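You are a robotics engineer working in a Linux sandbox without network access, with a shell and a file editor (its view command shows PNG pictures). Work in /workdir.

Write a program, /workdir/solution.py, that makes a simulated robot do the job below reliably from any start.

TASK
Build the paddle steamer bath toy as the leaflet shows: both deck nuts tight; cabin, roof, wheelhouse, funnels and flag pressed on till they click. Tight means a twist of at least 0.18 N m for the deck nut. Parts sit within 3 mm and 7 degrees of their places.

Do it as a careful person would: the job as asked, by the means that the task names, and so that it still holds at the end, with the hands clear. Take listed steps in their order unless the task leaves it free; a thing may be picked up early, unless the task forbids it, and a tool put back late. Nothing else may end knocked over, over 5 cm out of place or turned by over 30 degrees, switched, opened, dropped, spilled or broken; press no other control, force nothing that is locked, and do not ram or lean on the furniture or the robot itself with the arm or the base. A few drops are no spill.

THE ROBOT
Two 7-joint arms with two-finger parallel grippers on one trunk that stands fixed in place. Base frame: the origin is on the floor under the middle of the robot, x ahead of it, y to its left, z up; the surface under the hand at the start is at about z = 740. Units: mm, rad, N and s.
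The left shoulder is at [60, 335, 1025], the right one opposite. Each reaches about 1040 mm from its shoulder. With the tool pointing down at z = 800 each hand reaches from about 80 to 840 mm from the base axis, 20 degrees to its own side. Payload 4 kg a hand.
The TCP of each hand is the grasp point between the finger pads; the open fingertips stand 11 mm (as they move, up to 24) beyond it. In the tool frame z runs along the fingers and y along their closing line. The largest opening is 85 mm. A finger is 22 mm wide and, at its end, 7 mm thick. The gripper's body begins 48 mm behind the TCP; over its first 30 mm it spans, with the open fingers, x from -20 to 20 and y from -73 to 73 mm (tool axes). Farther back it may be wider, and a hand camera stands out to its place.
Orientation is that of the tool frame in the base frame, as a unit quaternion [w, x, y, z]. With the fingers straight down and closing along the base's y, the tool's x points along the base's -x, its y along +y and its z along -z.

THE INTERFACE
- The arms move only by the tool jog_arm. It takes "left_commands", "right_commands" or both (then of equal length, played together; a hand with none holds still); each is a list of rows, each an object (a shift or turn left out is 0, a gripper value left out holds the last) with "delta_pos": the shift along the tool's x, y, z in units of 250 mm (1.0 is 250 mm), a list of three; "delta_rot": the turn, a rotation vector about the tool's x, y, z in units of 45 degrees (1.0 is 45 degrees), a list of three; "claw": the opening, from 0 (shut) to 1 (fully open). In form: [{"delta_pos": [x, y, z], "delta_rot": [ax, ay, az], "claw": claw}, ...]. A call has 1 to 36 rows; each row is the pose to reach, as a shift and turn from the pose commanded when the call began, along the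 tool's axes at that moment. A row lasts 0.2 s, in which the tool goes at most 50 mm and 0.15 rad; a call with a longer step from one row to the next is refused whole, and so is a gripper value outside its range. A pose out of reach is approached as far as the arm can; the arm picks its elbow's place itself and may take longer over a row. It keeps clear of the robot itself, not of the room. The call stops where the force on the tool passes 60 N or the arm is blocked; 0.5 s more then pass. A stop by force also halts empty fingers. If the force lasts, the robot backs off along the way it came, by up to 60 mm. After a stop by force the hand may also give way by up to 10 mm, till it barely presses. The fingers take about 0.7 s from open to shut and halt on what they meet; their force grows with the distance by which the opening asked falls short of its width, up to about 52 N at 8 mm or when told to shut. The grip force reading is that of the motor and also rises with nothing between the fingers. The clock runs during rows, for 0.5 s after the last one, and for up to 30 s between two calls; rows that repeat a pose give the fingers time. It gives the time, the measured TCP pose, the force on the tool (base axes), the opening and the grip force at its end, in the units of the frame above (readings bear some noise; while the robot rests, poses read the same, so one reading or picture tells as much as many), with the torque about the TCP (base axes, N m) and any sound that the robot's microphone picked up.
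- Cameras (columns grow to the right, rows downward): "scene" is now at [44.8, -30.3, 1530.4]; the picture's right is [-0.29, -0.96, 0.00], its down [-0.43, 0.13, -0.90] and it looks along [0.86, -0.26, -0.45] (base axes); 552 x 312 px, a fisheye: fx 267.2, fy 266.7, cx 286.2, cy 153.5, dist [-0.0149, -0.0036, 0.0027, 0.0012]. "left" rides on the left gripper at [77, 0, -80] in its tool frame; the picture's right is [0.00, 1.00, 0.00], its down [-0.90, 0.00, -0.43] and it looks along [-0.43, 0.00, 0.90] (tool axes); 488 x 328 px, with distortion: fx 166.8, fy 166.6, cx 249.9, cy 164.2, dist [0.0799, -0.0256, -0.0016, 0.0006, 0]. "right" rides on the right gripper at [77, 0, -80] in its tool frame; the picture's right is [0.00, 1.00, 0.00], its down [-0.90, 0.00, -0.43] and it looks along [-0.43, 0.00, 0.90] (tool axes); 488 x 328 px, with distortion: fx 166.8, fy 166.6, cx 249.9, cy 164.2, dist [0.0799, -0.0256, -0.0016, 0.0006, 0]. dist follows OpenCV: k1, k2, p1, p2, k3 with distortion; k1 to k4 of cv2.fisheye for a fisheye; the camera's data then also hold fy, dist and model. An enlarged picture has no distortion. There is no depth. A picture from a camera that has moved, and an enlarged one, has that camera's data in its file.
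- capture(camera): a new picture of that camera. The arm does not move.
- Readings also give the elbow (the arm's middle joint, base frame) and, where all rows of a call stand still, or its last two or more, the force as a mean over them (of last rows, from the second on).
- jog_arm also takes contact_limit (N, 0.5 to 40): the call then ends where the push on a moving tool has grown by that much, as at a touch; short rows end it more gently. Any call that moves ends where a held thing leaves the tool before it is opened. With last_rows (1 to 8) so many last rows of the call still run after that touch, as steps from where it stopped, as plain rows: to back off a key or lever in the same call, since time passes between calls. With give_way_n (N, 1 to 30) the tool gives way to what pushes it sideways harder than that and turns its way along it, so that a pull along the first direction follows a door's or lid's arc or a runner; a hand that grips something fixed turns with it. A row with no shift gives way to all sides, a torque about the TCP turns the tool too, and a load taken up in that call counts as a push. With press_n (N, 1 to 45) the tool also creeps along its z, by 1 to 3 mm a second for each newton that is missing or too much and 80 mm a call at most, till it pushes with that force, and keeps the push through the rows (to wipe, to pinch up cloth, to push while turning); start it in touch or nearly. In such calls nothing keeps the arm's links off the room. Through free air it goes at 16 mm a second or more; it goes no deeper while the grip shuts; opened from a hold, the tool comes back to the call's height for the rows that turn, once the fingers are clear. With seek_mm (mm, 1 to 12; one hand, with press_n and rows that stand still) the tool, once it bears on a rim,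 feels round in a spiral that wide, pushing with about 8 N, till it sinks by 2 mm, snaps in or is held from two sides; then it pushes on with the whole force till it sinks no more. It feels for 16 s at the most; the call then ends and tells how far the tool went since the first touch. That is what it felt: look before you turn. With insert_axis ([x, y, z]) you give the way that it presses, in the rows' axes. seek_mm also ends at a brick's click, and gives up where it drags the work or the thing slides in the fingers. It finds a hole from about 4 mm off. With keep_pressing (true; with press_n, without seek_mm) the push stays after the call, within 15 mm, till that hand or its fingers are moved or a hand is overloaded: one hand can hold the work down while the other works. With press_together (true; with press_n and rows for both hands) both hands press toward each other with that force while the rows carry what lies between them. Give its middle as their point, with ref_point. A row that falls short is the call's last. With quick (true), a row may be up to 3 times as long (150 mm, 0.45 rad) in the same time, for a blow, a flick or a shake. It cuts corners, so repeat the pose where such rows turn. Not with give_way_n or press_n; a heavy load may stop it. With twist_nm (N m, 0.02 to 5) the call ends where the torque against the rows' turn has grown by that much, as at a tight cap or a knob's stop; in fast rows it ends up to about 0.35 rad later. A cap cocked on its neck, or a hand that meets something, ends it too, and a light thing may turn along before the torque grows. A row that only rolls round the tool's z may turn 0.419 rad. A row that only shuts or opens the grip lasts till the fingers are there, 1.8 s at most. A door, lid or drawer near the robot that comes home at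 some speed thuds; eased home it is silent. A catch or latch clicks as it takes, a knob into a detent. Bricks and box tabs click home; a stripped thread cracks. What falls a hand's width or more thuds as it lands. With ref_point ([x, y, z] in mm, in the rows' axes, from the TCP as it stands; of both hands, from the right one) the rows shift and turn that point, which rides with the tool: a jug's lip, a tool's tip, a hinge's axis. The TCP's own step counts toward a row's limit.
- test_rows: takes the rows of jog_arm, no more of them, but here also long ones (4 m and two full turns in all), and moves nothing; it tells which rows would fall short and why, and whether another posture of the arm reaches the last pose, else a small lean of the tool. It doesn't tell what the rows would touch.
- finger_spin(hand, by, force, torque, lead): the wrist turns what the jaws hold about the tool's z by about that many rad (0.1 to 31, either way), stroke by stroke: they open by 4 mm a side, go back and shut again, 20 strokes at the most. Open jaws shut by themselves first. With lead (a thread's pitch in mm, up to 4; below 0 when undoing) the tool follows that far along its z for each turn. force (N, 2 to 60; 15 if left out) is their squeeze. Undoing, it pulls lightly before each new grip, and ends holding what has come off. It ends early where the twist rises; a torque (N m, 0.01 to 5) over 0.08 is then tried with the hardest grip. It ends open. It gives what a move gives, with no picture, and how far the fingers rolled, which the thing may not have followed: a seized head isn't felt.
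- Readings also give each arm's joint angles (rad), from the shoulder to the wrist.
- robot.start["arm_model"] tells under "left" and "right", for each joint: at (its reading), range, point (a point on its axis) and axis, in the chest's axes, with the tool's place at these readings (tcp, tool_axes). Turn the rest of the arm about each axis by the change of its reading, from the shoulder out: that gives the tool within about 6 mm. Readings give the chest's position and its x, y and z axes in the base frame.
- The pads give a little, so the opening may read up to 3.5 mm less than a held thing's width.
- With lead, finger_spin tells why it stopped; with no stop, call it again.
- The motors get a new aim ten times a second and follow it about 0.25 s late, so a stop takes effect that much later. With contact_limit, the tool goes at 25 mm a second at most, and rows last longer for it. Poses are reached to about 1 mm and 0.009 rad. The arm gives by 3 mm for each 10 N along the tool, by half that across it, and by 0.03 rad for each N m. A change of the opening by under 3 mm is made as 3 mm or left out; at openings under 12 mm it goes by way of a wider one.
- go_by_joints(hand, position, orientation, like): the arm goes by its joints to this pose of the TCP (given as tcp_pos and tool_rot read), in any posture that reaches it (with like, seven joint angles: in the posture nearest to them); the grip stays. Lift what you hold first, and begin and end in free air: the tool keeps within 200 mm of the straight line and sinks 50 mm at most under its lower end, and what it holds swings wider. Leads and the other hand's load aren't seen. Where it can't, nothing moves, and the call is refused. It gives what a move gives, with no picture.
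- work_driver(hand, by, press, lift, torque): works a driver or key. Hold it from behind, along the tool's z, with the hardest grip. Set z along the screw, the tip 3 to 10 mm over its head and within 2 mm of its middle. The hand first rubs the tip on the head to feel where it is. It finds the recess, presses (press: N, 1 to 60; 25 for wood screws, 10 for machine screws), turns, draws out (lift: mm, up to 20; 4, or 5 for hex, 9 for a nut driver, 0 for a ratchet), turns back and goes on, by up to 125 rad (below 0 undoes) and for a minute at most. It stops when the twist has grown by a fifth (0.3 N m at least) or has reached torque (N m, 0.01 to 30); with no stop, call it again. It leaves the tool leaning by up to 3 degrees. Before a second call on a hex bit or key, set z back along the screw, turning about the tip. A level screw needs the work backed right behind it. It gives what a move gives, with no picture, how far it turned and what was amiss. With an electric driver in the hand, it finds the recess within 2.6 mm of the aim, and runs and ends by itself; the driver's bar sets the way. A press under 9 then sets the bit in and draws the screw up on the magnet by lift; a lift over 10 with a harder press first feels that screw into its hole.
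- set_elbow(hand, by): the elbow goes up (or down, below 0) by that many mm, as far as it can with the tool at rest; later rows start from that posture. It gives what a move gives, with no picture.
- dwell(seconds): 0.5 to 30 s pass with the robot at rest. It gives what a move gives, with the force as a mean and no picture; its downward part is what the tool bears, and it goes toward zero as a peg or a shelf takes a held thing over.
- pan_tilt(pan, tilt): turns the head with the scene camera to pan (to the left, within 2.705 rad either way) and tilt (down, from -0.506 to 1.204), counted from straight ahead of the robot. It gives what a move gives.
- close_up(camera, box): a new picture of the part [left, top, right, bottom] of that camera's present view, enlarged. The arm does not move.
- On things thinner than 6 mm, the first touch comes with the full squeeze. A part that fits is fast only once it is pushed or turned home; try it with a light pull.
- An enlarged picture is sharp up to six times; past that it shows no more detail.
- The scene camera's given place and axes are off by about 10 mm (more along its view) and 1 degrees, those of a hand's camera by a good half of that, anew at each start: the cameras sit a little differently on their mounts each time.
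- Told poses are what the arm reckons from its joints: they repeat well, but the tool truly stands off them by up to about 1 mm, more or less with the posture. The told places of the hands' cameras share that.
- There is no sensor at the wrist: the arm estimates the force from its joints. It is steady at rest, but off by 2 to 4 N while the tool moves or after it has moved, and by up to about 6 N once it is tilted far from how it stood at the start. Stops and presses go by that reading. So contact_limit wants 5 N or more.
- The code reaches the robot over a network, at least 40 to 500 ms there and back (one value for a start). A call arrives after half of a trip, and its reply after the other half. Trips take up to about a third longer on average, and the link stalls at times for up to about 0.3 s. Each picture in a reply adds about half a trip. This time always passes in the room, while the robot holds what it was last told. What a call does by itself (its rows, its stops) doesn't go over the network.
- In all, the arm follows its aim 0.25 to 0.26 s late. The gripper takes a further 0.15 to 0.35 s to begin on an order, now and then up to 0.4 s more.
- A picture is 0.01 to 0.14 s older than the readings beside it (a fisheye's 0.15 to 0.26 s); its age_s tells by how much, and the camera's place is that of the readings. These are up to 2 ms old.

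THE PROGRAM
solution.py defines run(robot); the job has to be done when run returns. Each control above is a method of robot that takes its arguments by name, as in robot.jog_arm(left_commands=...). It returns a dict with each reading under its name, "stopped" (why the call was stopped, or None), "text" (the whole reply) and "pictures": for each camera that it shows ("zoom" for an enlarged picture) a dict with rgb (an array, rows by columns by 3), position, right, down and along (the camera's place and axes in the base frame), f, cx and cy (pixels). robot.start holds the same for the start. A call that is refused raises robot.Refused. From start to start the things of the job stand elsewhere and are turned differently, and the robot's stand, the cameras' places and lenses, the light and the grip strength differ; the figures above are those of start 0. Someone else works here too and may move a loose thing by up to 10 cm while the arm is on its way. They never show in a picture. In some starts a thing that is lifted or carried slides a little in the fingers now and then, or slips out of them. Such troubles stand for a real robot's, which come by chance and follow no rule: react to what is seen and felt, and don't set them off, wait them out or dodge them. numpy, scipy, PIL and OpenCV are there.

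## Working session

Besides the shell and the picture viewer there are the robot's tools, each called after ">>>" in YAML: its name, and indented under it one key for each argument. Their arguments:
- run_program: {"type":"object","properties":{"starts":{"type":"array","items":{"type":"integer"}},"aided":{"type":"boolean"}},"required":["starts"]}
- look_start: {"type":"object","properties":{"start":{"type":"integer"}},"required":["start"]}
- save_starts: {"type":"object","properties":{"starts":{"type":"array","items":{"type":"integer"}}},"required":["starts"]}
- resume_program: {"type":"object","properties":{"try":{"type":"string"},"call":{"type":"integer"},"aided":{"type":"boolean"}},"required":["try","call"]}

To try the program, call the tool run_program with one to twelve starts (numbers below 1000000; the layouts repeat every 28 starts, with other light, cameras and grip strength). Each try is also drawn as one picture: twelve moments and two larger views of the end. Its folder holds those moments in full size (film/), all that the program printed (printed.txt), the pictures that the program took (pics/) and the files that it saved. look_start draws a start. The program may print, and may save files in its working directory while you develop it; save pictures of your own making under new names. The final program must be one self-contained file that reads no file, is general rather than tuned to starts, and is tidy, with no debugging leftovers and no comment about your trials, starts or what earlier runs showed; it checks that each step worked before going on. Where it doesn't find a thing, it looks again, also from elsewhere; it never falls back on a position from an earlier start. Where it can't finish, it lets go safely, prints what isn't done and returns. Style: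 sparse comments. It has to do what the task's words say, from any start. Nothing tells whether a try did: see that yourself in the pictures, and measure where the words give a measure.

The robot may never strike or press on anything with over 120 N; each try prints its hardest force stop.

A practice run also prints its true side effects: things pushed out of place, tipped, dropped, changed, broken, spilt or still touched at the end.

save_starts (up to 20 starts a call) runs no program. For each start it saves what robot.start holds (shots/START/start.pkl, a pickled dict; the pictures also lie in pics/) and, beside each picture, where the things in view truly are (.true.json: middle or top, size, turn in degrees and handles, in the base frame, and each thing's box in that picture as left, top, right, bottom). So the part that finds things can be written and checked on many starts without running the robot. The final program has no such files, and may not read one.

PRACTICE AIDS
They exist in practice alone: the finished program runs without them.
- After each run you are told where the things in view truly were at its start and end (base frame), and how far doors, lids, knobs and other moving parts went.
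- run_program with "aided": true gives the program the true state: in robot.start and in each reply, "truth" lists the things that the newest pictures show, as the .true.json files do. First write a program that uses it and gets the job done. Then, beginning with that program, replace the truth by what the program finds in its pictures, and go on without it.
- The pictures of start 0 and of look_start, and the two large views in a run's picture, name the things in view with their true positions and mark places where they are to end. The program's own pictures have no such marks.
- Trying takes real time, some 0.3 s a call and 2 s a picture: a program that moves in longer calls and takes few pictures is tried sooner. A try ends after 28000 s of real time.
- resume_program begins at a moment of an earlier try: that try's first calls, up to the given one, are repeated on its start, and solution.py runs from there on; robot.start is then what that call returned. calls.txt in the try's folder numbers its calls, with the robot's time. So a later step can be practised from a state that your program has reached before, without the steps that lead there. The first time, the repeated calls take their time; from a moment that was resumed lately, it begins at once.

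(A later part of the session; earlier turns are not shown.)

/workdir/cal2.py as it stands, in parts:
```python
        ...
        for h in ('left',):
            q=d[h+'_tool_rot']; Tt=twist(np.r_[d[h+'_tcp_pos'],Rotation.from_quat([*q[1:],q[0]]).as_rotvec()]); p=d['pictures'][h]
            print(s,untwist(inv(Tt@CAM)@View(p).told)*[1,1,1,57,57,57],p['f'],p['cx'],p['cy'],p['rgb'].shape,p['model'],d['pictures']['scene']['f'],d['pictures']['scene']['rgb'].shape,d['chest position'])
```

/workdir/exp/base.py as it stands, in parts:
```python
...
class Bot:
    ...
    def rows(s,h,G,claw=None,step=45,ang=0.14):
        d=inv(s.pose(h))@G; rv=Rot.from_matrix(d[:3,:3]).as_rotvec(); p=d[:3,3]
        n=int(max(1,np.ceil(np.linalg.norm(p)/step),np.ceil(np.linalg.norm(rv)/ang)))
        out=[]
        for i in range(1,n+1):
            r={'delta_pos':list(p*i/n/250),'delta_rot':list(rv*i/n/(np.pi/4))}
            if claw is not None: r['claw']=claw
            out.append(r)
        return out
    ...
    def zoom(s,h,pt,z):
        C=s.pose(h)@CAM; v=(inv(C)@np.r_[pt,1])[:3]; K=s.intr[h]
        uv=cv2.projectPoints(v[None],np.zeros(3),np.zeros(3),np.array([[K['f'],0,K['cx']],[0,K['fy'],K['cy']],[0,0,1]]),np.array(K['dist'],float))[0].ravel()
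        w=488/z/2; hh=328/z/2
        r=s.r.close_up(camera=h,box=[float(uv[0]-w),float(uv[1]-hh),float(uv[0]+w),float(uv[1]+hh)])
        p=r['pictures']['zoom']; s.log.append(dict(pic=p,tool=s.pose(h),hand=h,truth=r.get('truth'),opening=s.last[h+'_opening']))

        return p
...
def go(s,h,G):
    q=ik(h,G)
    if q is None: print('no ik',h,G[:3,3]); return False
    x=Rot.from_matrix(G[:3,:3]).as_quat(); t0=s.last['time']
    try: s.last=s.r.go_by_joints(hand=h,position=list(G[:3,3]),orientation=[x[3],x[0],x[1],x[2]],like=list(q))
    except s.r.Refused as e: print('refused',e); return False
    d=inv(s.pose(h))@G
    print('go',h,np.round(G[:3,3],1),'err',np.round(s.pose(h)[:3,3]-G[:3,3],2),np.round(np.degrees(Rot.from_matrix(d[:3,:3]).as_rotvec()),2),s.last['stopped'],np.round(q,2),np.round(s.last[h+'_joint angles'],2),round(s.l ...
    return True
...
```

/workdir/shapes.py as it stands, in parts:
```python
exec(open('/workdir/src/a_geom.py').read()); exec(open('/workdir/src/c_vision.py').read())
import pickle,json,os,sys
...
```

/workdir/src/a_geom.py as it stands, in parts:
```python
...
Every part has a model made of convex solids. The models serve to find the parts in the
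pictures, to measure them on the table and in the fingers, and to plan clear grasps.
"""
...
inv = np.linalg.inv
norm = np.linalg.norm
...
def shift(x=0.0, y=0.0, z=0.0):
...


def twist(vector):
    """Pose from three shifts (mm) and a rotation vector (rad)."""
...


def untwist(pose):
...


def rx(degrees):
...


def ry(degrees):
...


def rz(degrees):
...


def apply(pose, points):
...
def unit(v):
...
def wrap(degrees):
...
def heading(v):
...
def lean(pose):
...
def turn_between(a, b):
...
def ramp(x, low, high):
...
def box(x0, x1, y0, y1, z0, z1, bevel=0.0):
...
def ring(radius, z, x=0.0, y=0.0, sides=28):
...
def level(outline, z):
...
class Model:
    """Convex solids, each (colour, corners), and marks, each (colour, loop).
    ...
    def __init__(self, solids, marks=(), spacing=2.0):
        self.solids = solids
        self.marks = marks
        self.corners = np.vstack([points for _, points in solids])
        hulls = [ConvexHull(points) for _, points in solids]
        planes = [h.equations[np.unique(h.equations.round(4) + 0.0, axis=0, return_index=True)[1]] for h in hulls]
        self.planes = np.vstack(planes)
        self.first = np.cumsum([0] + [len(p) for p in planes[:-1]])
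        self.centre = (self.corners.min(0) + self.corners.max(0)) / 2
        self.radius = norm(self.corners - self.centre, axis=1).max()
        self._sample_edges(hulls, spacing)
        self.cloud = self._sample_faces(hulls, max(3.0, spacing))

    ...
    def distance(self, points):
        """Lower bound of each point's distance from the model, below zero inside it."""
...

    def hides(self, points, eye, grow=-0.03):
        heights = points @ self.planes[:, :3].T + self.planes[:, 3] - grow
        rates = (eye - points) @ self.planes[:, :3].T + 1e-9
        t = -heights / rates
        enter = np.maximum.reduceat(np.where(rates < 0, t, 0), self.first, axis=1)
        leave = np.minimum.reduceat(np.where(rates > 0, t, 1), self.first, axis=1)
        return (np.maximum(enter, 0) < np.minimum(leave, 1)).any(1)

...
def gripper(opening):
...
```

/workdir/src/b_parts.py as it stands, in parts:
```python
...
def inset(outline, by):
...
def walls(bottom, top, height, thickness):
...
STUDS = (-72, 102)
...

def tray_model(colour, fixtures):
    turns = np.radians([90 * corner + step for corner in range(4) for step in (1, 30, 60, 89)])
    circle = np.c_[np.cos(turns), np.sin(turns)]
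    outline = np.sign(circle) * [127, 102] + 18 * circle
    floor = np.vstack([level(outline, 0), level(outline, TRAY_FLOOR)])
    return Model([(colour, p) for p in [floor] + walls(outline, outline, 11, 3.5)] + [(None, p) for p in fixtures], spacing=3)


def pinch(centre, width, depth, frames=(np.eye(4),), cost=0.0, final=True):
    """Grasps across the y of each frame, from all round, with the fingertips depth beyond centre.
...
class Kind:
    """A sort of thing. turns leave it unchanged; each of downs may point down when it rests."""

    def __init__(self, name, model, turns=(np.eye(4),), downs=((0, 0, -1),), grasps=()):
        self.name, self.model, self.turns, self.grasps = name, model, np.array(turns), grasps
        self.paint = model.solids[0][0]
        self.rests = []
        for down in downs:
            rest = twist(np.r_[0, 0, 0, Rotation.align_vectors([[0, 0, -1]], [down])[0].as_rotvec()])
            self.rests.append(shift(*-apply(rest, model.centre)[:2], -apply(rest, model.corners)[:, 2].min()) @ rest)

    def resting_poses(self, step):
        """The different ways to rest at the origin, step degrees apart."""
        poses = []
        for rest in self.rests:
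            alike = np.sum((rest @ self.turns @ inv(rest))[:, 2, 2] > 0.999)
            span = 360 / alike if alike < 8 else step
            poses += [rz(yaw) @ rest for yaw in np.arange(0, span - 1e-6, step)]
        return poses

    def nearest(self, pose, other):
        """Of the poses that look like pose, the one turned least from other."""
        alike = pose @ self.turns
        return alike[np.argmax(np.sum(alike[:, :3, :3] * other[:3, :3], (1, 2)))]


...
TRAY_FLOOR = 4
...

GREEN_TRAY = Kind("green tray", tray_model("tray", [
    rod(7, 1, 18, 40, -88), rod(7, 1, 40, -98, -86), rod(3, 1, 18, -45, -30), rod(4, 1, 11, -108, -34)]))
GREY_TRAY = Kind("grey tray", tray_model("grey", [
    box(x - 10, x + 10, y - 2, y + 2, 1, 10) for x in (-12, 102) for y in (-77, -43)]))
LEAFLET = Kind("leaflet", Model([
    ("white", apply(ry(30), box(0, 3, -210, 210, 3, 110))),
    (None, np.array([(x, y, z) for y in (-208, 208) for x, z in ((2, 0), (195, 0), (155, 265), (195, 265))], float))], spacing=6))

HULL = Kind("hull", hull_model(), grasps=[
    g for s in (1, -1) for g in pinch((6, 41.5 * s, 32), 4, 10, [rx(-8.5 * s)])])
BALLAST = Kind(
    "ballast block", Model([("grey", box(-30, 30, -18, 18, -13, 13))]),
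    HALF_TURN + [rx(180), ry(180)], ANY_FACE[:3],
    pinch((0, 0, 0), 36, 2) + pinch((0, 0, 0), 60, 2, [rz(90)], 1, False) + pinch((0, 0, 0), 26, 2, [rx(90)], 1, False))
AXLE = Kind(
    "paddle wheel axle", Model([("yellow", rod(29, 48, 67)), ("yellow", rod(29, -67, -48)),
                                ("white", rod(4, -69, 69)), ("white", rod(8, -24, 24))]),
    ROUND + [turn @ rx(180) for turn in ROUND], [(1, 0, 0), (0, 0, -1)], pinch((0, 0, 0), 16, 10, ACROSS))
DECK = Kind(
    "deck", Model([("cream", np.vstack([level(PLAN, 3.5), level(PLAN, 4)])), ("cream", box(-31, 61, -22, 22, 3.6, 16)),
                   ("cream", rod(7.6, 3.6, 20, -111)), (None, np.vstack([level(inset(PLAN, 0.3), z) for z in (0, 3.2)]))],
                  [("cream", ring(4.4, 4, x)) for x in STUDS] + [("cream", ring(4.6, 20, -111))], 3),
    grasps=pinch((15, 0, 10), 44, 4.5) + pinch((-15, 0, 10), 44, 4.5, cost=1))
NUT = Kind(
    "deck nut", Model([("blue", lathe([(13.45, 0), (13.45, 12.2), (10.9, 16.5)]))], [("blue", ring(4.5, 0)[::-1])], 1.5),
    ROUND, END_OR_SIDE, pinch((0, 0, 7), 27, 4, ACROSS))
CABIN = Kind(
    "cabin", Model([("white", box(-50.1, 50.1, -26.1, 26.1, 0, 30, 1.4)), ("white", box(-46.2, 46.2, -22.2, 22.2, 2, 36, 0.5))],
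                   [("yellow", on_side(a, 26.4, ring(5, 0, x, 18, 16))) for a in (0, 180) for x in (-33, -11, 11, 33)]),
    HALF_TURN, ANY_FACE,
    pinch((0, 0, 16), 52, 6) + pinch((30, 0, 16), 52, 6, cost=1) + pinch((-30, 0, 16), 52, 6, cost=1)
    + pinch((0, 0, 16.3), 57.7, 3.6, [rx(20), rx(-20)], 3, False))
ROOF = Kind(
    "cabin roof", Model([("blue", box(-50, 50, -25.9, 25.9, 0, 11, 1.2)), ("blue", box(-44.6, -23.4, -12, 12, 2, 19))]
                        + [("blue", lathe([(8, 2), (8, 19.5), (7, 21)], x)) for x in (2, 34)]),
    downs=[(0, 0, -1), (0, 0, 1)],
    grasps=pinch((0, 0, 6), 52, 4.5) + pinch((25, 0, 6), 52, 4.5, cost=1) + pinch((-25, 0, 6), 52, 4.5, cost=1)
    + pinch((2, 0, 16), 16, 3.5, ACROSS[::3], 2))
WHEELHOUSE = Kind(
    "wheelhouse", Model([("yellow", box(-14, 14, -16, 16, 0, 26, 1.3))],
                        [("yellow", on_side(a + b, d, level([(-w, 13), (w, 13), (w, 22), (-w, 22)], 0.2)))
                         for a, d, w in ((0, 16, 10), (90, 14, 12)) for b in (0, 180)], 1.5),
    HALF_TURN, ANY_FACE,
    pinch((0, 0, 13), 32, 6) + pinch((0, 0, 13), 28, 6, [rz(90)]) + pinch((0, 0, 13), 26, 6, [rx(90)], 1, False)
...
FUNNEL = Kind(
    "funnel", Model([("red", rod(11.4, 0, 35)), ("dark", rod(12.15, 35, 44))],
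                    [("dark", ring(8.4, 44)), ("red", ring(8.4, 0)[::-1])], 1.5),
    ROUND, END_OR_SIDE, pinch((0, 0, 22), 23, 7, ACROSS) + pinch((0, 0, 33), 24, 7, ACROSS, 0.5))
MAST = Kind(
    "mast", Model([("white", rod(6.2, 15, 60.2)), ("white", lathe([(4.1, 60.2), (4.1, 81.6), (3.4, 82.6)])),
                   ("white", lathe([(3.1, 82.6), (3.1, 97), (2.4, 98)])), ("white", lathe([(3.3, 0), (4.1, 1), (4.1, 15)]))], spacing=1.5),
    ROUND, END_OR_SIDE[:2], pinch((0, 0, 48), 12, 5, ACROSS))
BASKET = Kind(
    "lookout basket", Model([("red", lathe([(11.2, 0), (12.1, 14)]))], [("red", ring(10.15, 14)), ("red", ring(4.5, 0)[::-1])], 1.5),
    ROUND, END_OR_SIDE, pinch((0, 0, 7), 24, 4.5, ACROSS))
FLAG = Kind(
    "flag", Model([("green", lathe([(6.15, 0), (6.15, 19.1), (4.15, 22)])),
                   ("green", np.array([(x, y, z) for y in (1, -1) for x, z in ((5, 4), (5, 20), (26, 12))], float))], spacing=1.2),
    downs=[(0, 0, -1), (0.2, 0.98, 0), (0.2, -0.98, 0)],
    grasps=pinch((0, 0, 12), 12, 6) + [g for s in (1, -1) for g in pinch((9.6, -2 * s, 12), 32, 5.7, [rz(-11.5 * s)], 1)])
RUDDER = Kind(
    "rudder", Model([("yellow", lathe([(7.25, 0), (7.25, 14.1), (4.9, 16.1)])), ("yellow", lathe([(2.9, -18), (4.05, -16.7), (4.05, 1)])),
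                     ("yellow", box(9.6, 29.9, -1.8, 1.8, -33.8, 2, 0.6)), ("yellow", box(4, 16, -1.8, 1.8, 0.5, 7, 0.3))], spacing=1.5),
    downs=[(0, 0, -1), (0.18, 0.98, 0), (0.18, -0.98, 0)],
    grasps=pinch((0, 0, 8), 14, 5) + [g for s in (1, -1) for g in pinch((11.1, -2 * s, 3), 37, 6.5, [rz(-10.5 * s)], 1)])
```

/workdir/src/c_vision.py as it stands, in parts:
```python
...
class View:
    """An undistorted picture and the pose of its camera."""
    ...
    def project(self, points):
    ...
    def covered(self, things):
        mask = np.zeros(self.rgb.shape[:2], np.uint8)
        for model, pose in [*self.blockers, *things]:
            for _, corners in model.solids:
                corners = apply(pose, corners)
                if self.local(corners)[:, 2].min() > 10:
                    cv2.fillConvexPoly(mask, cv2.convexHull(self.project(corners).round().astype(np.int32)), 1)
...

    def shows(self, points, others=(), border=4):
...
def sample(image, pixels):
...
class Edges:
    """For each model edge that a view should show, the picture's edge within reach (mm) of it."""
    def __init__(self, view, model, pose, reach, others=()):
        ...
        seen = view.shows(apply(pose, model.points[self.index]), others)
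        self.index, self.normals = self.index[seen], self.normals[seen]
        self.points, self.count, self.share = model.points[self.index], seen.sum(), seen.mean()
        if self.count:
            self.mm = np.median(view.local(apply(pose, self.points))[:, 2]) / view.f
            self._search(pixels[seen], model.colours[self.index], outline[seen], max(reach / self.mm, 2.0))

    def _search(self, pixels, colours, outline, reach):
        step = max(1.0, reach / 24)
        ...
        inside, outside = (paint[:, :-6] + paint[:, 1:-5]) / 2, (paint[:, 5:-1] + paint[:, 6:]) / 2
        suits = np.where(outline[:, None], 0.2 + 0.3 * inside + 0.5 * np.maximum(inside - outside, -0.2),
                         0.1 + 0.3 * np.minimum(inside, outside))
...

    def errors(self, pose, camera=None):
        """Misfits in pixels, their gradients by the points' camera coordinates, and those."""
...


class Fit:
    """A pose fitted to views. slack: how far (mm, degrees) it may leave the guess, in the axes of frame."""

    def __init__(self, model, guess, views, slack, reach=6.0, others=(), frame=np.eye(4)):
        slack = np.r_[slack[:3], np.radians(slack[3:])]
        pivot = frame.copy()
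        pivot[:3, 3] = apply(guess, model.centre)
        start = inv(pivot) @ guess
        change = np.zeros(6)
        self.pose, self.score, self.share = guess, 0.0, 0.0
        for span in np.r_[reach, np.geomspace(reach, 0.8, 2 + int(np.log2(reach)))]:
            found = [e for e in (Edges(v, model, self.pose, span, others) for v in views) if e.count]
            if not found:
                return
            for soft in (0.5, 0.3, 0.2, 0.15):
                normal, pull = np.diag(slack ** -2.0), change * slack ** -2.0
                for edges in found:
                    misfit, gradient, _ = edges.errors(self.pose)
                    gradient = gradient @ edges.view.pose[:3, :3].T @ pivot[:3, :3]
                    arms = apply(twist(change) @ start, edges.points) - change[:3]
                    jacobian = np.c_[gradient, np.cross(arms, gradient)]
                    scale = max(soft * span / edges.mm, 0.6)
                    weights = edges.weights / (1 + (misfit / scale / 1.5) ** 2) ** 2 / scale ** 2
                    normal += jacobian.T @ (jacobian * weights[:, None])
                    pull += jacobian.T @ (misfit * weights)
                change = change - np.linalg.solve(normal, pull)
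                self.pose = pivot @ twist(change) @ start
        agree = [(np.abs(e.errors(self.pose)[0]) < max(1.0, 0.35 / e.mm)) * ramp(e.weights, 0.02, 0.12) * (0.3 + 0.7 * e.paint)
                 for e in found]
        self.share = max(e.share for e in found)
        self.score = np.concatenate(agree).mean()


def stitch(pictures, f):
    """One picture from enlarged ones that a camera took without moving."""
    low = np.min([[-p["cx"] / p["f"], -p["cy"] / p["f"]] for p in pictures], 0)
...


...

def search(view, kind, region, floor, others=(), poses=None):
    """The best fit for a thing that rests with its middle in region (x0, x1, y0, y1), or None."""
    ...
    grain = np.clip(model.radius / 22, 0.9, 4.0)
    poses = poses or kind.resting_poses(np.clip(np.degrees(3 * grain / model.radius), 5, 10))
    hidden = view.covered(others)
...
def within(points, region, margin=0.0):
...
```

View /workdir/pics/m.png

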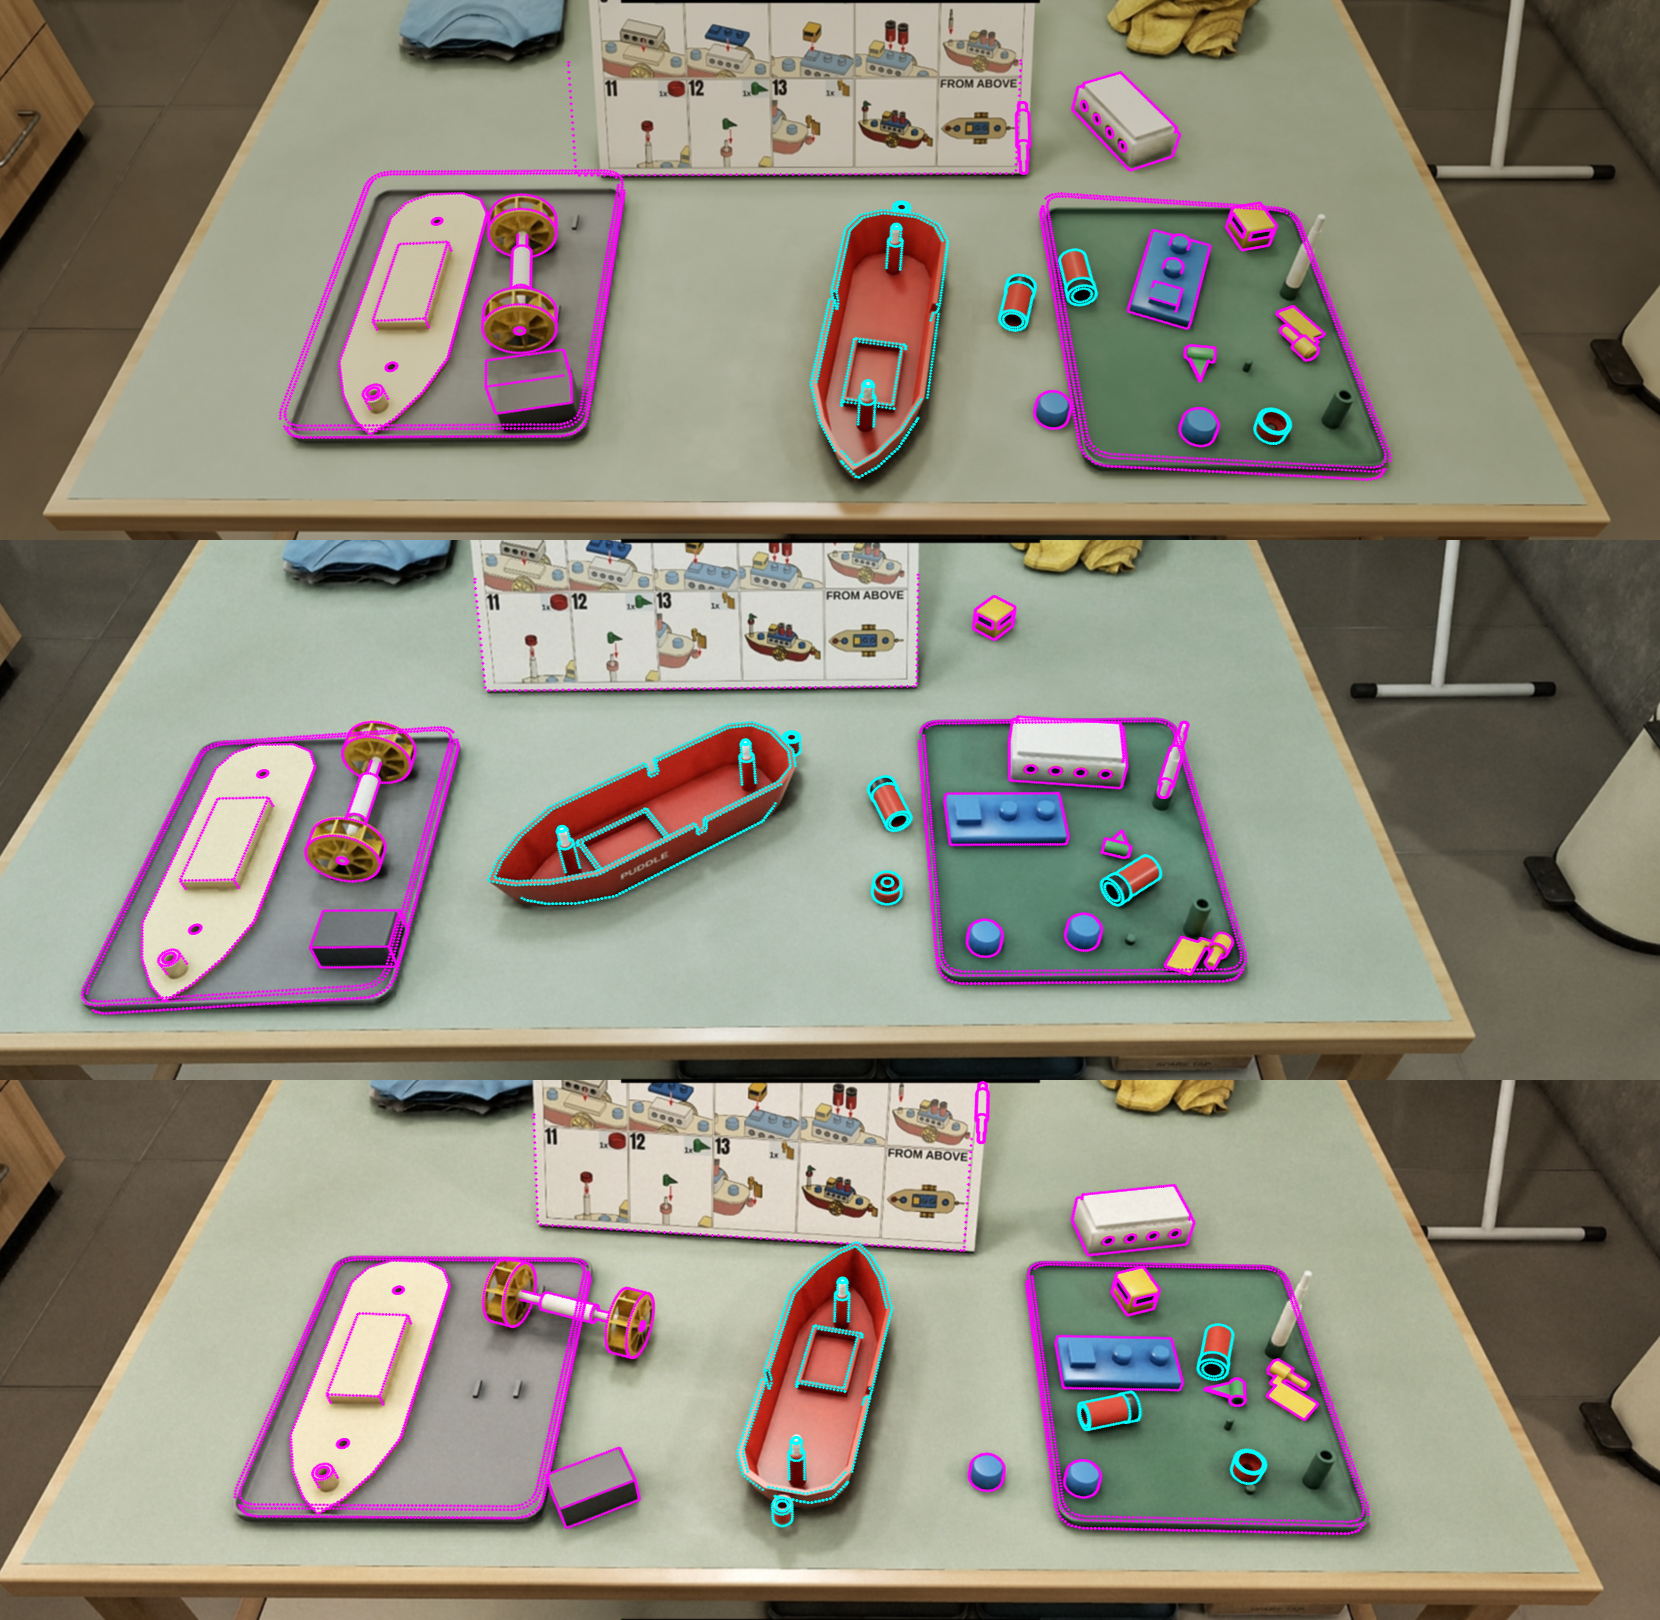

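```bash
cd /workdir && python3 - <<'EOF'
p='/workdir/src/c_vision.py'; s=open(p).read()
old=s[s.index('class Fit:'):s.index('def stitch')]
new='''class Fit:
    """A pose fitted to views. slack: how far (mm, degrees) it may leave the guess, along and about the axes of pivot."""

    def __init__(self, model, guess, views, slack, reach=6.0, others=(), pivot=None):
        pivot = shift(*apply(guess, model.centre)) if pivot is None else pivot
        start = inv(pivot) @ guess
        # The seventh unknown is how far glare has swollen the outline.
        slack = np.r_[slack[:3], np.radians(slack[3:]), 0.1]
        change = np.zeros(7)
        self.pose, self.score, self.share = guess, 0.0, 0.0
        for span in np.r_[reach, np.geomspace(reach, 0.8, 2 + int(np.log2(reach)))]:
            found = [e for e in (Edges(v, model, self.pose, span, others) for v in views) if e.count]
            if not found:
                return
            for soft in (0.5, 0.3, 0.2, 0.15):
                normal, pull = np.diag(slack ** -2.0), change * slack ** -2.0
                for edges in found:
                    misfit, gradient = edges.errors(self.pose, change[6])
                    gradient = gradient @ pivot[:3, :3]
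                    arms = apply(twist(change) @ start, edges.points) - change[:3]
                    jacobian = np.c_[gradient, np.cross(arms, gradient), edges.outline / edges.mm]
                    scale = max(soft * span / edges.mm, 0.6)
                    weights = edges.weights / (1 + (misfit / scale / 1.5) ** 2) ** 2 / scale ** 2 * min(1, 100 / edges.count)
                    normal += jacobian.T @ (jacobian * weights[:, None])
                    pull += jacobian.T @ (misfit * weights)
                change = change - np.linalg.solve(normal, pull)
                self.pose = pivot @ twist(change) @ start
        agree = [(np.abs(e.errors(self.pose, change[6])[0]) < max(1.0, 0.35 / e.mm)) * ramp(e.weights, 0.02, 0.12)
                 * (0.3 + 0.7 * e.paint) for e in found]
        self.share = max(e.share for e in found)
        self.score = np.concatenate(agree).mean()
        self.change = change * [1, 1, 1, 57.3, 57.3, 57.3, 1]  # DEV


'''
s=s.replace(old,new)
old=s[s.index('    def errors(self'):s.index('class Fit:')]
new='''    def errors(self, pose, swell):
        """Misfits in pixels, and how they grow as the points move."""
        p = self.view.local(apply(pose, self.points))
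        flat = p[:, :2] / p[:, 2:]
        misfit = np.sum((flat * self.view.f + self.view.middle - self.pixels) * self.normals, 1)
        gradient = np.c_[self.normals, -np.sum(flat * self.normals, 1)] * self.view.f / p[:, 2:]
        return misfit + self.outline * swell / self.mm, gradient @ self.view.pose[:3, :3].T


'''
s=s.replace(old,new)
s=s.replace('''        self.index, self.normals = self.index[seen], self.normals[seen]
''','''        self.index, self.normals, self.outline = self.index[seen], self.normals[seen], outline[seen]
''')
s=s.replace("model.colours[self.index], outline[seen], max(","model.colours[self.index], max(").replace("def _search(self, pixels, colours, outline, reach)","def _search(self, pixels, colours, reach)").replace("np.where(outline[:, None], 0.2","np.where(self.outline[:, None], 0.2")
s=s.replace('''            for _, corners in model.solids:
                corners = apply(pose, corners)
                if self.local(corners)[:, 2].min() > 10:''','''            for colour, corners in model.solids:
                corners = apply(pose, corners)
                if colour not in ("tray", "grey") and self.local(corners)[:, 2].min() > 10:''')
s=s.replace("def search(view, kind, region, floor, others=(), poses=None):","def search(view, kind, region, floor, others=()):")
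s=s.replace("poses = poses or kind.resting_poses(np.clip(np.degrees(3 * grain / model.radius), 5, 10))","poses = kind.resting_poses(np.clip(np.degrees(3 * grain / model.radius), 4, 10))")
open(p,'w').write(s)

p='/workdir/src/b_parts.py'; s=open(p).read()
s=s.replace('''    outline = np.sign(circle) * [127, 102] + 18 * circle
    floor = np.vstack([level(outline, 0), level(outline, TRAY_FLOOR)])
    return Model([(colour, p) for p in [floor] + walls(outline, outline, 11, 3.5)] + [(None, p) for p in fixtures], spacing=3)
''','''    outline = np.sign(circle) * [127, 102] + 18 * circle
    model = Model([(colour, np.vstack([level(inset(outline, 2), 0), level(outline, 11)]))], spacing=5)
    model.sharp[:] = False
    rim = [(colour, p) for p in walls(outline, outline, 11, 4)]
    return Kind(name, model, yaws=30, obstacle=Model(rim + [(None, p) for p in fixtures], spacing=3))
''').replace("def tray_model(colour, fixtures):","def tray(name, colour, fixtures):")
s=s.replace('Kind("green tray", tray_model("tray", [','tray("green tray", "tray", [').replace("-108, -34)]))","-108, -34)])")
s=s.replace('''Kind("grey tray", tray_model("grey", [
    box(x - 10, x + 10, y - 2, y + 2, 1, 10) for x in (-12, 102) for y in (-77, -43)]))''','''tray("grey tray", "grey", [box(x - 10, x + 10, y - 2, y + 2, 1, 10) for x in (-12, 102) for y in (-77, -43)])''')
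s=s.replace("float))], spacing=6))","float))], spacing=6),\n    yaws=30)")
s=s.replace('''grasps=()):
        self.name, self.model, self.turns, self.grasps = name, model, np.array(turns), grasps
''','''grasps=(), yaws=180, obstacle=None):
        self.name, self.model, self.turns, self.grasps, self.yaws = name, model, np.array(turns), grasps, yaws
        self.obstacle = obstacle or model
''')
s=s.replace("for yaw in np.arange(0, span - 1e-6, step)]","for yaw in np.arange(0, span - 1e-6, step) if abs(wrap(yaw)) <= self.yaws]")
s=s.replace('''[("red", ring(10.15, 14)), ("red", ring(4.5, 0)[::-1])]''','''[("red", ring(10.15, 14)), ("red", ring(4.5, 0)[::-1])]''')
s+='''
# entry: how far above its place a part first meets its host. swing: how far it may be set on askew and turned afterwards.
Step = collections.namedtuple("Step", "kind place host entry fastening swing", defaults=(None, 0))
STEPS = [
    Step(BALLAST, shift(-23, 0, 19), HULL, 8),
    Step(AXLE, shift(30, 0, 33) @ rx(90), HULL, 13),
    Step(DECK, shift(0, 0, 42), HULL, 18),
    Step(NUT, shift(STUDS[1], 0, 46), HULL, 14, "screw"),
    Step(NUT, shift(STUDS[0], 0, 46), HULL, 14, "screw"),
    Step(CABIN, shift(15, 0, 46), DECK, 12, "click"),
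    Step(ROOF, shift(15, 0, 76), CABIN, 6, "click"),
    Step(WHEELHOUSE, shift(-19, 0, 87), ROOF, 8, "click"),
    Step(FUNNEL, shift(17, 0, 87), ROOF, 10, "click"),
    Step(FUNNEL, shift(49, 0, 87), ROOF, 10, "click"),
    Step(MAST, shift(-111, 0, 47), DECK, 15),
    Step(BASKET, shift(-111, 0, 107.2), MAST, 38),
    Step(FLAG, shift(-111, 0, 129.6), MAST, 15.4, "click", 180),
    Step(RUDDER, shift(149, 0, 40), HULL, 18, None, 60),
]
'''
open(p,'w').write(s)
p='/workdir/src/a_geom.py'; s=open(p).read()
s=s.replace('''        self.centre = (self.corners.min(0) + self.corners.max(0)) / 2
''','''        self.centre, self.half = (self.corners.min(0) + self.corners.max(0)) / 2, np.ptp(self.corners, axis=0) / 2
''')
s=s.replace('''    def hides(self''','''    def clearance(self, pose, cloud, enough):
        local = (cloud - pose[:3, 3]) @ pose[:3, :3]
        near = local[(np.abs(local - self.centre) < self.half + enough).all(1)]
        return min(enough, self.distance(near).min()) if len(near) else enough

    def hides(self''')
open(p,'w').write(s)
EOF
cat > src/d_robot.py <<'EOF'


# ---------------------------------------------------------------- the robot

HAND_CAMERA = shift(77, 0, -80) @ ry(-25.6) @ rz(90)
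UPPER_ARM, FOREARM, HAND = 420.8, 314.4, 309.5
JOINT_LIMITS = np.array([3.054, 2.199, 3.054, 2.53, 3.054, 2.042, 3.054])
WIDE_OPEN = 85


class Setback(Exception):
    """Something didn't work out. Looking again and retrying may help."""


class Link:
    """The robot and its latest readings."""

    def __init__(self, robot):
        self.robot, self.state, self.heard = robot, dict(robot.start), ""

    def __call__(self, control, **arguments):
        try:
            reply = getattr(self.robot, control)(**arguments)
        except self.robot.Refused as refusal:
            raise Setback(f"{control} was refused: {refusal}") from refusal
        dev_call(control, arguments, reply)  # DEV
        self.state.update(reply)
        self.heard += reply["text"]
        return reply


class Camera:
    def __init__(self, link, name):
        self.link, self.name, self.lens = link, name, link.state["pictures"][name]
        self.mount, self.gains = np.eye(4), np.ones(3)

    def picture(self, middle, half):
        size = np.array(self.lens["rgb"].shape[1::-1])
        middle = np.clip(middle, half + 0.5, size - half - 0.5)
        return self.link("close_up", camera=self.name, box=np.r_[middle - half, middle + half].tolist())["pictures"]["zoom"]

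    def view(self, picture):
        return View(picture, self.mount, self.gains)

    def balance(self, views, white):
        """Sets the colour gains from points that are white."""
        colours = np.vstack([sample(v.rgb, v.project(white)[None])[0][v.shows(white)] for v in views])
        if len(colours) > 20:
            tint = np.median(colours / (colours.mean(1, keepdims=True) + 1e-3), 0)
            self.gains = self.gains / np.clip(tint, 0.8, 1.25)


def spins(axis, angles):
    i, j = (axis + 1) % 3, (axis + 2) % 3
    matrices = np.zeros((*angles.shape, 3, 3))
    matrices[..., axis, axis] = 1
    matrices[..., i, i] = matrices[..., j, j] = np.cos(angles)
    matrices[..., j, i], matrices[..., i, j] = np.sin(angles), -np.sin(angles)
    return matrices


class Arm:
    def __init__(self, link, name):
        self.link, self.name, self.side = link, name, 1 if name == "left" else -1
        self.shoulder = np.array([60, 330 * self.side, 1025])
        self.parking = shift(250, 520 * self.side, 1000) @ rz(30 * self.side) @ rx(180)
        self.camera = Camera(link, name)
        self.part = self.hold = None

    def read(self, name):
        return np.array(self.link.state[f"{self.name}_{name}"], float)

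    @property
    def tool(self):
        return twist(np.r_[self.read("tcp_pos"), Rotation.from_quat(np.roll(self.read("tool_rot"), -1)).as_rotvec()])

    @property
    def opening(self):
        return float(self.read("opening"))

    def postures(self, tools):
        """For each tool pose: how awkward it is (inf when out of reach), and the best joint angles."""
        wrist = tools[:, :3, 3] - HAND * tools[:, :3, 2] - self.shoulder
        span = np.clip(norm(wrist, axis=1, keepdims=True), 200, 734)
        ahead = unit(wrist)
        up = unit([0, 0, 1] - ahead * ahead[:, 2:])
        along = (UPPER_ARM ** 2 - FOREARM ** 2 + span ** 2) / (2 * span)
        swivel = np.radians(np.arange(-20, 71, 15))[:, None, None]
        elbow = ahead * along + np.sqrt(UPPER_ARM ** 2 - along ** 2) * (
            up * np.cos(swivel) + np.cross(up, ahead) * self.side * np.sin(swivel))
        q1, q2 = np.arctan2(elbow[..., 1], elbow[..., 0]), np.arccos(elbow[..., 2] / UPPER_ARM)
        frame = spins(2, q1) @ spins(1, q2)
        forearm = ((ahead * span - elbow)[..., None, :] @ frame)[..., 0, :]
        q3, q4 = np.arctan2(forearm[..., 1], forearm[..., 0]), np.arccos(forearm[..., 2] / FOREARM)
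        rest = np.swapaxes(frame @ spins(2, q3) @ spins(1, q4), -1, -2) @ (tools[:, :3, :3] * [-1, -1, 1])
        q5, q6 = np.arctan2(rest[..., 1, 2], rest[..., 0, 2]), np.arccos(np.clip(rest[..., 2, 2], -1, 1))
        q7 = np.arctan2(rest[..., 2, 1], -rest[..., 2, 0])
        joints = np.stack([-self.side * q1, q2, self.side * q3, q4, self.side * q5, q6, self.side * q7], -1)
        room = JOINT_LIMITS - np.abs(joints)
        cost = (0.7 * (swivel[..., 0] - 0.2) ** 2 + 5 * np.sum(np.maximum(0.6 - room, 0) ** 2, -1) + 0.1 * q5 ** 2
                + 1.5 * ramp(q4, 0.6, 0.2) ** 2 + 1.5 * ramp(q6, 0.5, 0.1))
        cost[(room.min(-1) < 0.12) | (q4 < 0.2)] = np.inf
        return cost.min(0), joints[cost.argmin(0), np.arange(len(tools))]

    def _chart(self, tool):
        """Place, lean and spin. The spin jumps only where the last joint can't pass."""
        swing = unit(np.cross([0, 0, -1], tool[:3, 2])) * np.radians(180 - lean(tool))
        facing = heading(tool[:3, 3] - HAND * tool[:3, 2] - self.shoulder)
        spin = heading(twist(np.r_[0, 0, 0, -swing])[:3, :3] @ tool[:3, 0])
        return np.r_[tool[:3, 3], swing, facing + wrap(spin - facing)]

    def path(self, *stops, pace=45.0):
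        """Rows through the stops, easing into and out of each."""
        poses = []
        for start, end in zip(stops, stops[1:]):
            a, b = self._chart(start), self._chart(end)
            if turn_between(start, end) < 12 and norm(b[:3] - a[:3]) < 120:
                b[6] = a[6] + wrap(b[6] - a[6])
            count = int(1.6 * max(norm(b[:3] - a[:3]) / pace, (norm(b[3:6] - a[3:6]) + np.radians(abs(b[6] - a[6]))) / 0.148)) + 1
            for share in (1 - np.cos(np.arange(1, count + 1) * np.pi / count)) / 2:
                c = a + (b - a) * share
                poses.append(twist(c) @ rz(c[6]) @ rx(180))
        return poses

    def _rows(self, origin, poses, opening=None):
        claw = {} if opening is None else {"claw": float(np.clip(opening / WIDE_OPEN, 0, 1))}
        changes = [untwist(inv(origin) @ pose) for pose in poses]
        return {f"{self.name}_commands": [
            {"delta_pos": (c[:3] / 250).tolist(), "delta_rot": (c[3:] * 4 / np.pi).tolist(), **claw} for c in changes]}

    def can_follow(self, poses):
        poses = poses[::-(1 + len(poses) // 36)][::-1]
        return "fall short" not in self.link("test_rows", **self._rows(self.tool, poses))["text"]

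    def jog(self, poses, opening=None, **options):
        """Moves through the poses and tells why it stopped early, if it did."""
        origin = self.tool
        for i in range(0, len(poses), 36):
            stopped = self.link("jog_arm", **self._rows(origin, poses[i:i + 36], opening), **options)["stopped"]
            if stopped:
                return stopped
            origin = poses[i:i + 36][-1]
        return None

    def glide(self, *stops, opening=None, pace=45.0):
        stopped = self.jog(self.path(self.tool, *stops, pace=pace) + [stops[-1]] * 2, opening)
        if stopped:
            raise Setback(f"the {self.name} arm was stopped: {stopped}")

    def rise(self, by, opening=None):
        self.glide(shift(z=by) @ self.tool, opening=opening, pace=20)

    def feel(self, way, force):
        """Moves along way till it meets that much force, and tells how far it got."""
        start, count = self.tool, int(min(norm(way) / 2.5, 33)) + 1
        self.jog([shift(*np.multiply(way, min(i, count) / count)) @ start for i in range(1, count + 2)], contact_limit=force)
        return (self.tool - start)[:3, 3] @ unit(np.array(way, float))

    def grip(self, opening):
        self.jog([self.tool] * 2, opening)

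    def swing_to(self, tool):
        self.link("go_by_joints", hand=self.name, position=tool[:3, 3].tolist(), like=self.postures(tool[None])[1][0].tolist(),
                  orientation=np.roll(Rotation.from_matrix(tool[:3, :3]).as_quat(), 1).tolist())

    def look(self, points, margin=8.0):
        """A view that frames the points."""
        lens = self.camera.lens
        local = apply(inv(self.tool @ HAND_CAMERA @ self.camera.mount), points)
        local = np.vstack([local + [s * margin, s * margin, 0] for s in (1, -1)])
        flat = np.clip(local[:, :2] / np.maximum(local[:, 2:], 1), [-1.35, -0.95], [1.35, 0.95])
        matrix = np.array([[lens["f"], 0, lens["cx"]], [0, lens["fy"], lens["cy"]], [0, 0, 1]])
        pixels = cv2.projectPoints(level(flat, 1), np.zeros(3), np.zeros(3), matrix, np.array(lens["dist"], float))[0][:, 0]
        size = np.array(lens["rgb"].shape[1::-1])
        half = size / 2 * np.clip(np.max(np.ptp(pixels, axis=0) / size), 1 / 6, 0.99)
        view = self.camera.view(self.camera.picture((pixels.min(0) + pixels.max(0)) / 2, half))
        view.tool = view.told @ inv(HAND_CAMERA)
        view.blockers = [(gripper(int(np.clip(self.opening, 0, WIDE_OPEN))), view.tool)]
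        dev_view(view, self)  # DEV
        return view
EOF
cat > src/e_plan.py <<'EOF'


# ---------------------------------------------------------------- what lies where, and how to move it

HOVER = 50


class Part:
    def __init__(self, kind):
        self.kind, self.pose, self.failed_grasps = kind, None, []

    @property
    def centre(self):
        return apply(self.pose, self.kind.model.centre)

    @property
    def corners(self):
        return apply(self.pose, self.kind.model.corners)


class Bench:
    def __init__(self):
        self.top, self.front = 740.0, 480.0
        self.leaflet, self.boat = Part(LEAFLET), Part(HULL)
        self.trays = [Part(GREEN_TRAY), Part(GREY_TRAY)]
        self.loose = [Part(step.kind) for step in sorted(STEPS, key=lambda step: -step.kind.model.radius)]
        self.built = [(HULL, np.eye(4))]

    def floor(self, point):
        inside = any(within(apply(inv(t.pose), point), (-143, 143, -118, 118)) for t in self.trays if t.pose is not None)
        return self.top + TRAY_FLOOR * inside

    def things(self, *without):
        return [(p.kind.obstacle, p.pose) for p in [self.leaflet, self.boat, *self.trays, *self.loose]
                if p.pose is not None and p not in without]

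    def cloud(self, *without):
        return np.vstack([apply(pose, model.cloud) for model, pose in self.things(*without)] + [np.zeros((1, 3))])

    def attach(self, part, place):
        self.loose.remove(part)
        self.built.append((part.kind, place))
        solids = [(colour, apply(at, p)) for kind, at in self.built for colour, p in kind.model.solids]
        marks = [(colour, apply(at, p)) for kind, at in self.built for colour, p in kind.model.marks]
        self.boat.kind = Kind("boat", Model(solids, marks, 3))

    def place_of(self, kind):
        return next(place for built, place in self.built if built is kind)

    def berths(self, left, right):
        """Places for the hull where both arms can work on it, each with its cost."""
        footprint = np.vstack([HULL.model.cloud[::12], box(1, 59, -69, 69, 0, 1), box(149, 180, -12, 12, 0, 1)])
        scenery = KDTree(self.cloud(self.boat, *self.loose)[:, :2])
        parts = KDTree(self.cloud(self.boat, self.leaflet, *self.trays)[:, :2])
        middle = np.mean([tray.pose[1, 3] for tray in self.trays])
        berths = []
        for x, y, yaw in itertools.product(range(75, 200, 15), range(-130, 131, 10), range(-150, -74, 15)):
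            pose = shift(self.front + x, middle + y, self.boat.pose[2, 3]) @ rz(yaw)
            outline = apply(pose, footprint)[:, :2]
            spots = apply(pose, [(x, 0, 0) for x in (*STUDS, -111, 15)])
            far_left, far_right = (norm((spots - arm.shoulder)[:, :2], axis=1) for arm in (left, right))
            if outline[:, 0].min() < self.front + 5 or np.minimum(far_left, far_right).max() > 690:
                continue
            gaps = scenery.query(outline, distance_upper_bound=60)[0].min(), parts.query(outline, distance_upper_bound=60)[0].min()
            if min(gaps) > 10:
                berths.append((pose, ramp(far_right, 640, 780) @ [1, 2, 1, 2] + ramp(far_left[3], 640, 780) + ((yaw + 120) / 45) ** 2
                               + ramp(gaps[0], 25, 10) + 3 * ramp(gaps[1], 55, 10) + 1.5 * ramp(spots[:, 0].min() - self.front, 110, 50)))
        return sorted(berths, key=lambda berth: berth[1])[:60]

    def free_spots(self, part, arms):
        """A few roomy places to put a part down for a new grasp, each with its cost."""
        grid = level(np.array(list(itertools.product(np.arange(self.front + 70, 760, 10), range(-450, 451, 10)))), 0)
        cloud = self.cloud(part)
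        room = KDTree(cloud[:, :2]).query(grid[:, :2])[0] - part.kind.model.radius
        elbow_room = KDTree(cloud[cloud[:, 2] > self.top + 25, :2]).query(grid[:, :2])[0]
        cost = np.where(room > 5, 2 * ramp(room, 30, 5) + 1.5 * ramp(elbow_room, 130, 30) + ramp(grid[:, 0] - self.front, 130, 70), np.inf)
        far = [norm((grid - arm.shoulder)[:, :2], axis=1) for arm in arms]
        spots = []
        for reach in (np.maximum(*far), far[1], far[1], far[0]):
            best = np.argmin(cost + 3 * ramp(reach, 600, 850))
            if np.isfinite(cost[best]):
                spots.append((shift(*grid[best, :2], self.floor(grid[best])), cost[best]))
                cost[norm(grid - grid[best], axis=1) < 70] = np.inf
        return spots


Move = collections.namedtuple("Move", "cost arm grasp target opening release")


class Planner:
    """Chooses the arm, the grasp and the target for moving one part."""

    def __init__(self, bench, arms, part):
        self.bench, self.arms, self.part, self.kind = bench, arms, part, part.kind
        self.cloud = bench.cloud(part)
        self.tools, self.widths, self.costs, self.finals = map(np.array, zip(*self.kind.grasps))
        self.rooms = {}

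    def effort(self, arm, tools, widths, floor):
        """Cost of tool poses as far as the arm and the surface go."""
        cost = np.full(len(tools), np.inf)
        fine = np.zeros(len(tools), bool)
        for width in set(widths):
            corners = gripper(width + 6).corners
            heights = tools[widths == width, 2, :3] @ corners.T - np.where(corners[:, 2] < -30, 6, 0.1)
            fine[widths == width] = heights.min(1) + (tools[:, 2, 3] - floor)[widths == width] > 0
        fine &= (tools[:, 2, 2] < 0.05) & (np.abs(tools[:, 2, 1]) < 0.5)
        if fine.any():
            tools, again = np.unique(tools[fine].round(4) + 0.0, axis=0, return_inverse=True)
            strain = np.maximum(arm.postures(tools)[0], arm.postures(shift(z=HOVER) @ tools)[0])
            slant = 1.2 * np.arccos(-tools[:, 2, 2]) + 1.5 * np.maximum(-tools[:, 2, 0], 0) + 4 * np.abs(tools[:, 2, 1])
            cost[fine] = (strain + slant)[again.ravel()]
        return cost

    def room(self, tool, width):
        """Cost of having things close by the fingers, and the opening that suits."""
        key = (width, *tool.round(3).ravel())
        if key not in self.rooms:
            shut = gripper(width + 1).clearance(tool, self.cloud, 5)
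            free, opening = 0, width
            for gap in (7, 4.5, 2.5):
                if shut > 0.5 and free < min(gap, 4):
                    wider = min(width + 2 * gap, WIDE_OPEN)
                    free, opening = max((free, opening), (gripper(wider).clearance(tool, self.cloud, min(gap, 5)), wider))
            self.rooms[key] = (4 * ramp(free, 5, 0.5) ** 2 if free > 0.5 else np.inf), opening
        return self.rooms[key]

    @functools.cache
    def encloses(self, index):
        return gripper(self.widths[index] + 4).clearance(self.tools[index], self.kind.model.cloud, 1) > 0.6

    def options(self, source, targets, final):
        """Rows of (least cost, arm, grasp, target, turn), cheapest first."""
        poses, extras = map(np.array, zip(*targets))
        floors = np.array([self.bench.floor(apply(pose, self.kind.model.centre)) for pose in [*poses, source]])
        rows = [np.zeros((0, 5))]
        for a, arm in enumerate(self.arms):
            picks = source @ self.tools
            cost = self.effort(arm, picks, self.widths, floors[-1]) + np.where(self.finals | (not final), self.costs, np.inf)
            for known, extra in [(arm.tool, -0.4)] + [(tool, 3) for tool in self.part.failed_grasps]:
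                cost += extra * ((np.sum(picks[:, :3, :3] * known[:3, :3], (1, 2)) > 2.97) & (norm((picks - known)[:, :2, 3], axis=1) < 15))
            usable = [g for g in np.argsort(cost) if np.isfinite(cost[g]) and self.encloses(g)]
            g, t, k = (i.ravel() for i in np.meshgrid(np.array(usable[:150], int), range(len(poses)), range(len(self.kind.turns))))
            total = cost[g] + extras[t] + self.effort(arm, poses[t] @ self.kind.turns[k] @ self.tools[g], self.widths[g], floors[t])
            rows.append(np.c_[total, np.full(len(g), a), g, t, k][np.isfinite(total)])
        rows = np.vstack(rows)
        return rows[np.argsort(rows[:, 0])]

    def best(self, source, targets, final=True, onward=lambda index: 0, limit=np.inf):
        move = None
        for least, *indices in self.options(source, targets, final):
            if least >= limit:
                break
            a, g, t, k = map(int, indices)
            grasp, target = self.kind.grasps[g], targets[t][0] @ self.kind.turns[k]
            tight, opening = self.room(source @ grasp.tool, grasp.width)
            if least + tight < limit and least + tight + onward(t) < limit:
                cramped, release = self.room(target @ grasp.tool, grasp.width)
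                if least + tight + cramped + onward(t) < limit:
                    limit = least + tight + cramped + onward(t)
                    move = Move(limit, self.arms[a], grasp, target, opening, release)
        return move

    def towards(self, targets):
        """The next move on the way to one of the targets, and whether it gets there."""
        direct = self.best(self.part.pose, targets)
        if direct and direct.cost < 7:
            return direct, True
        stages = [(spot @ rest, 3 + cost) for spot, cost in self.bench.free_spots(self.part, self.arms)
                  for rest in self.kind.resting_poses(45) if self.kind.steady(rest)]

        @functools.cache
        def onward(index):
            move = self.best(stages[index][0], targets)
            return move.cost if move else 20 + lean(stages[index][0] @ inv(targets[0][0])) / 10

        staged = self.best(self.part.pose, stages, False, onward, direct.cost if direct else np.inf)
        if not (staged or direct):
            raise Setback(f"there is no clear grasp on the {self.kind.name}")
        return staged or direct, not staged
EOF
python3 - <<'EOF'
p='/workdir/src/b_parts.py'; s=open(p).read()
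s=s.replace('''    def nearest(self''','''    def steady(self, rest):
        corners = apply(rest, self.model.corners)
        return np.ptp(corners[corners[:, 2] < 0.6, :2], axis=0).max() > 0.4 * corners[:, 2].max()

    def nearest(self''')
open(p,'w').write(s)
EOF
```

```text
(no output)
```

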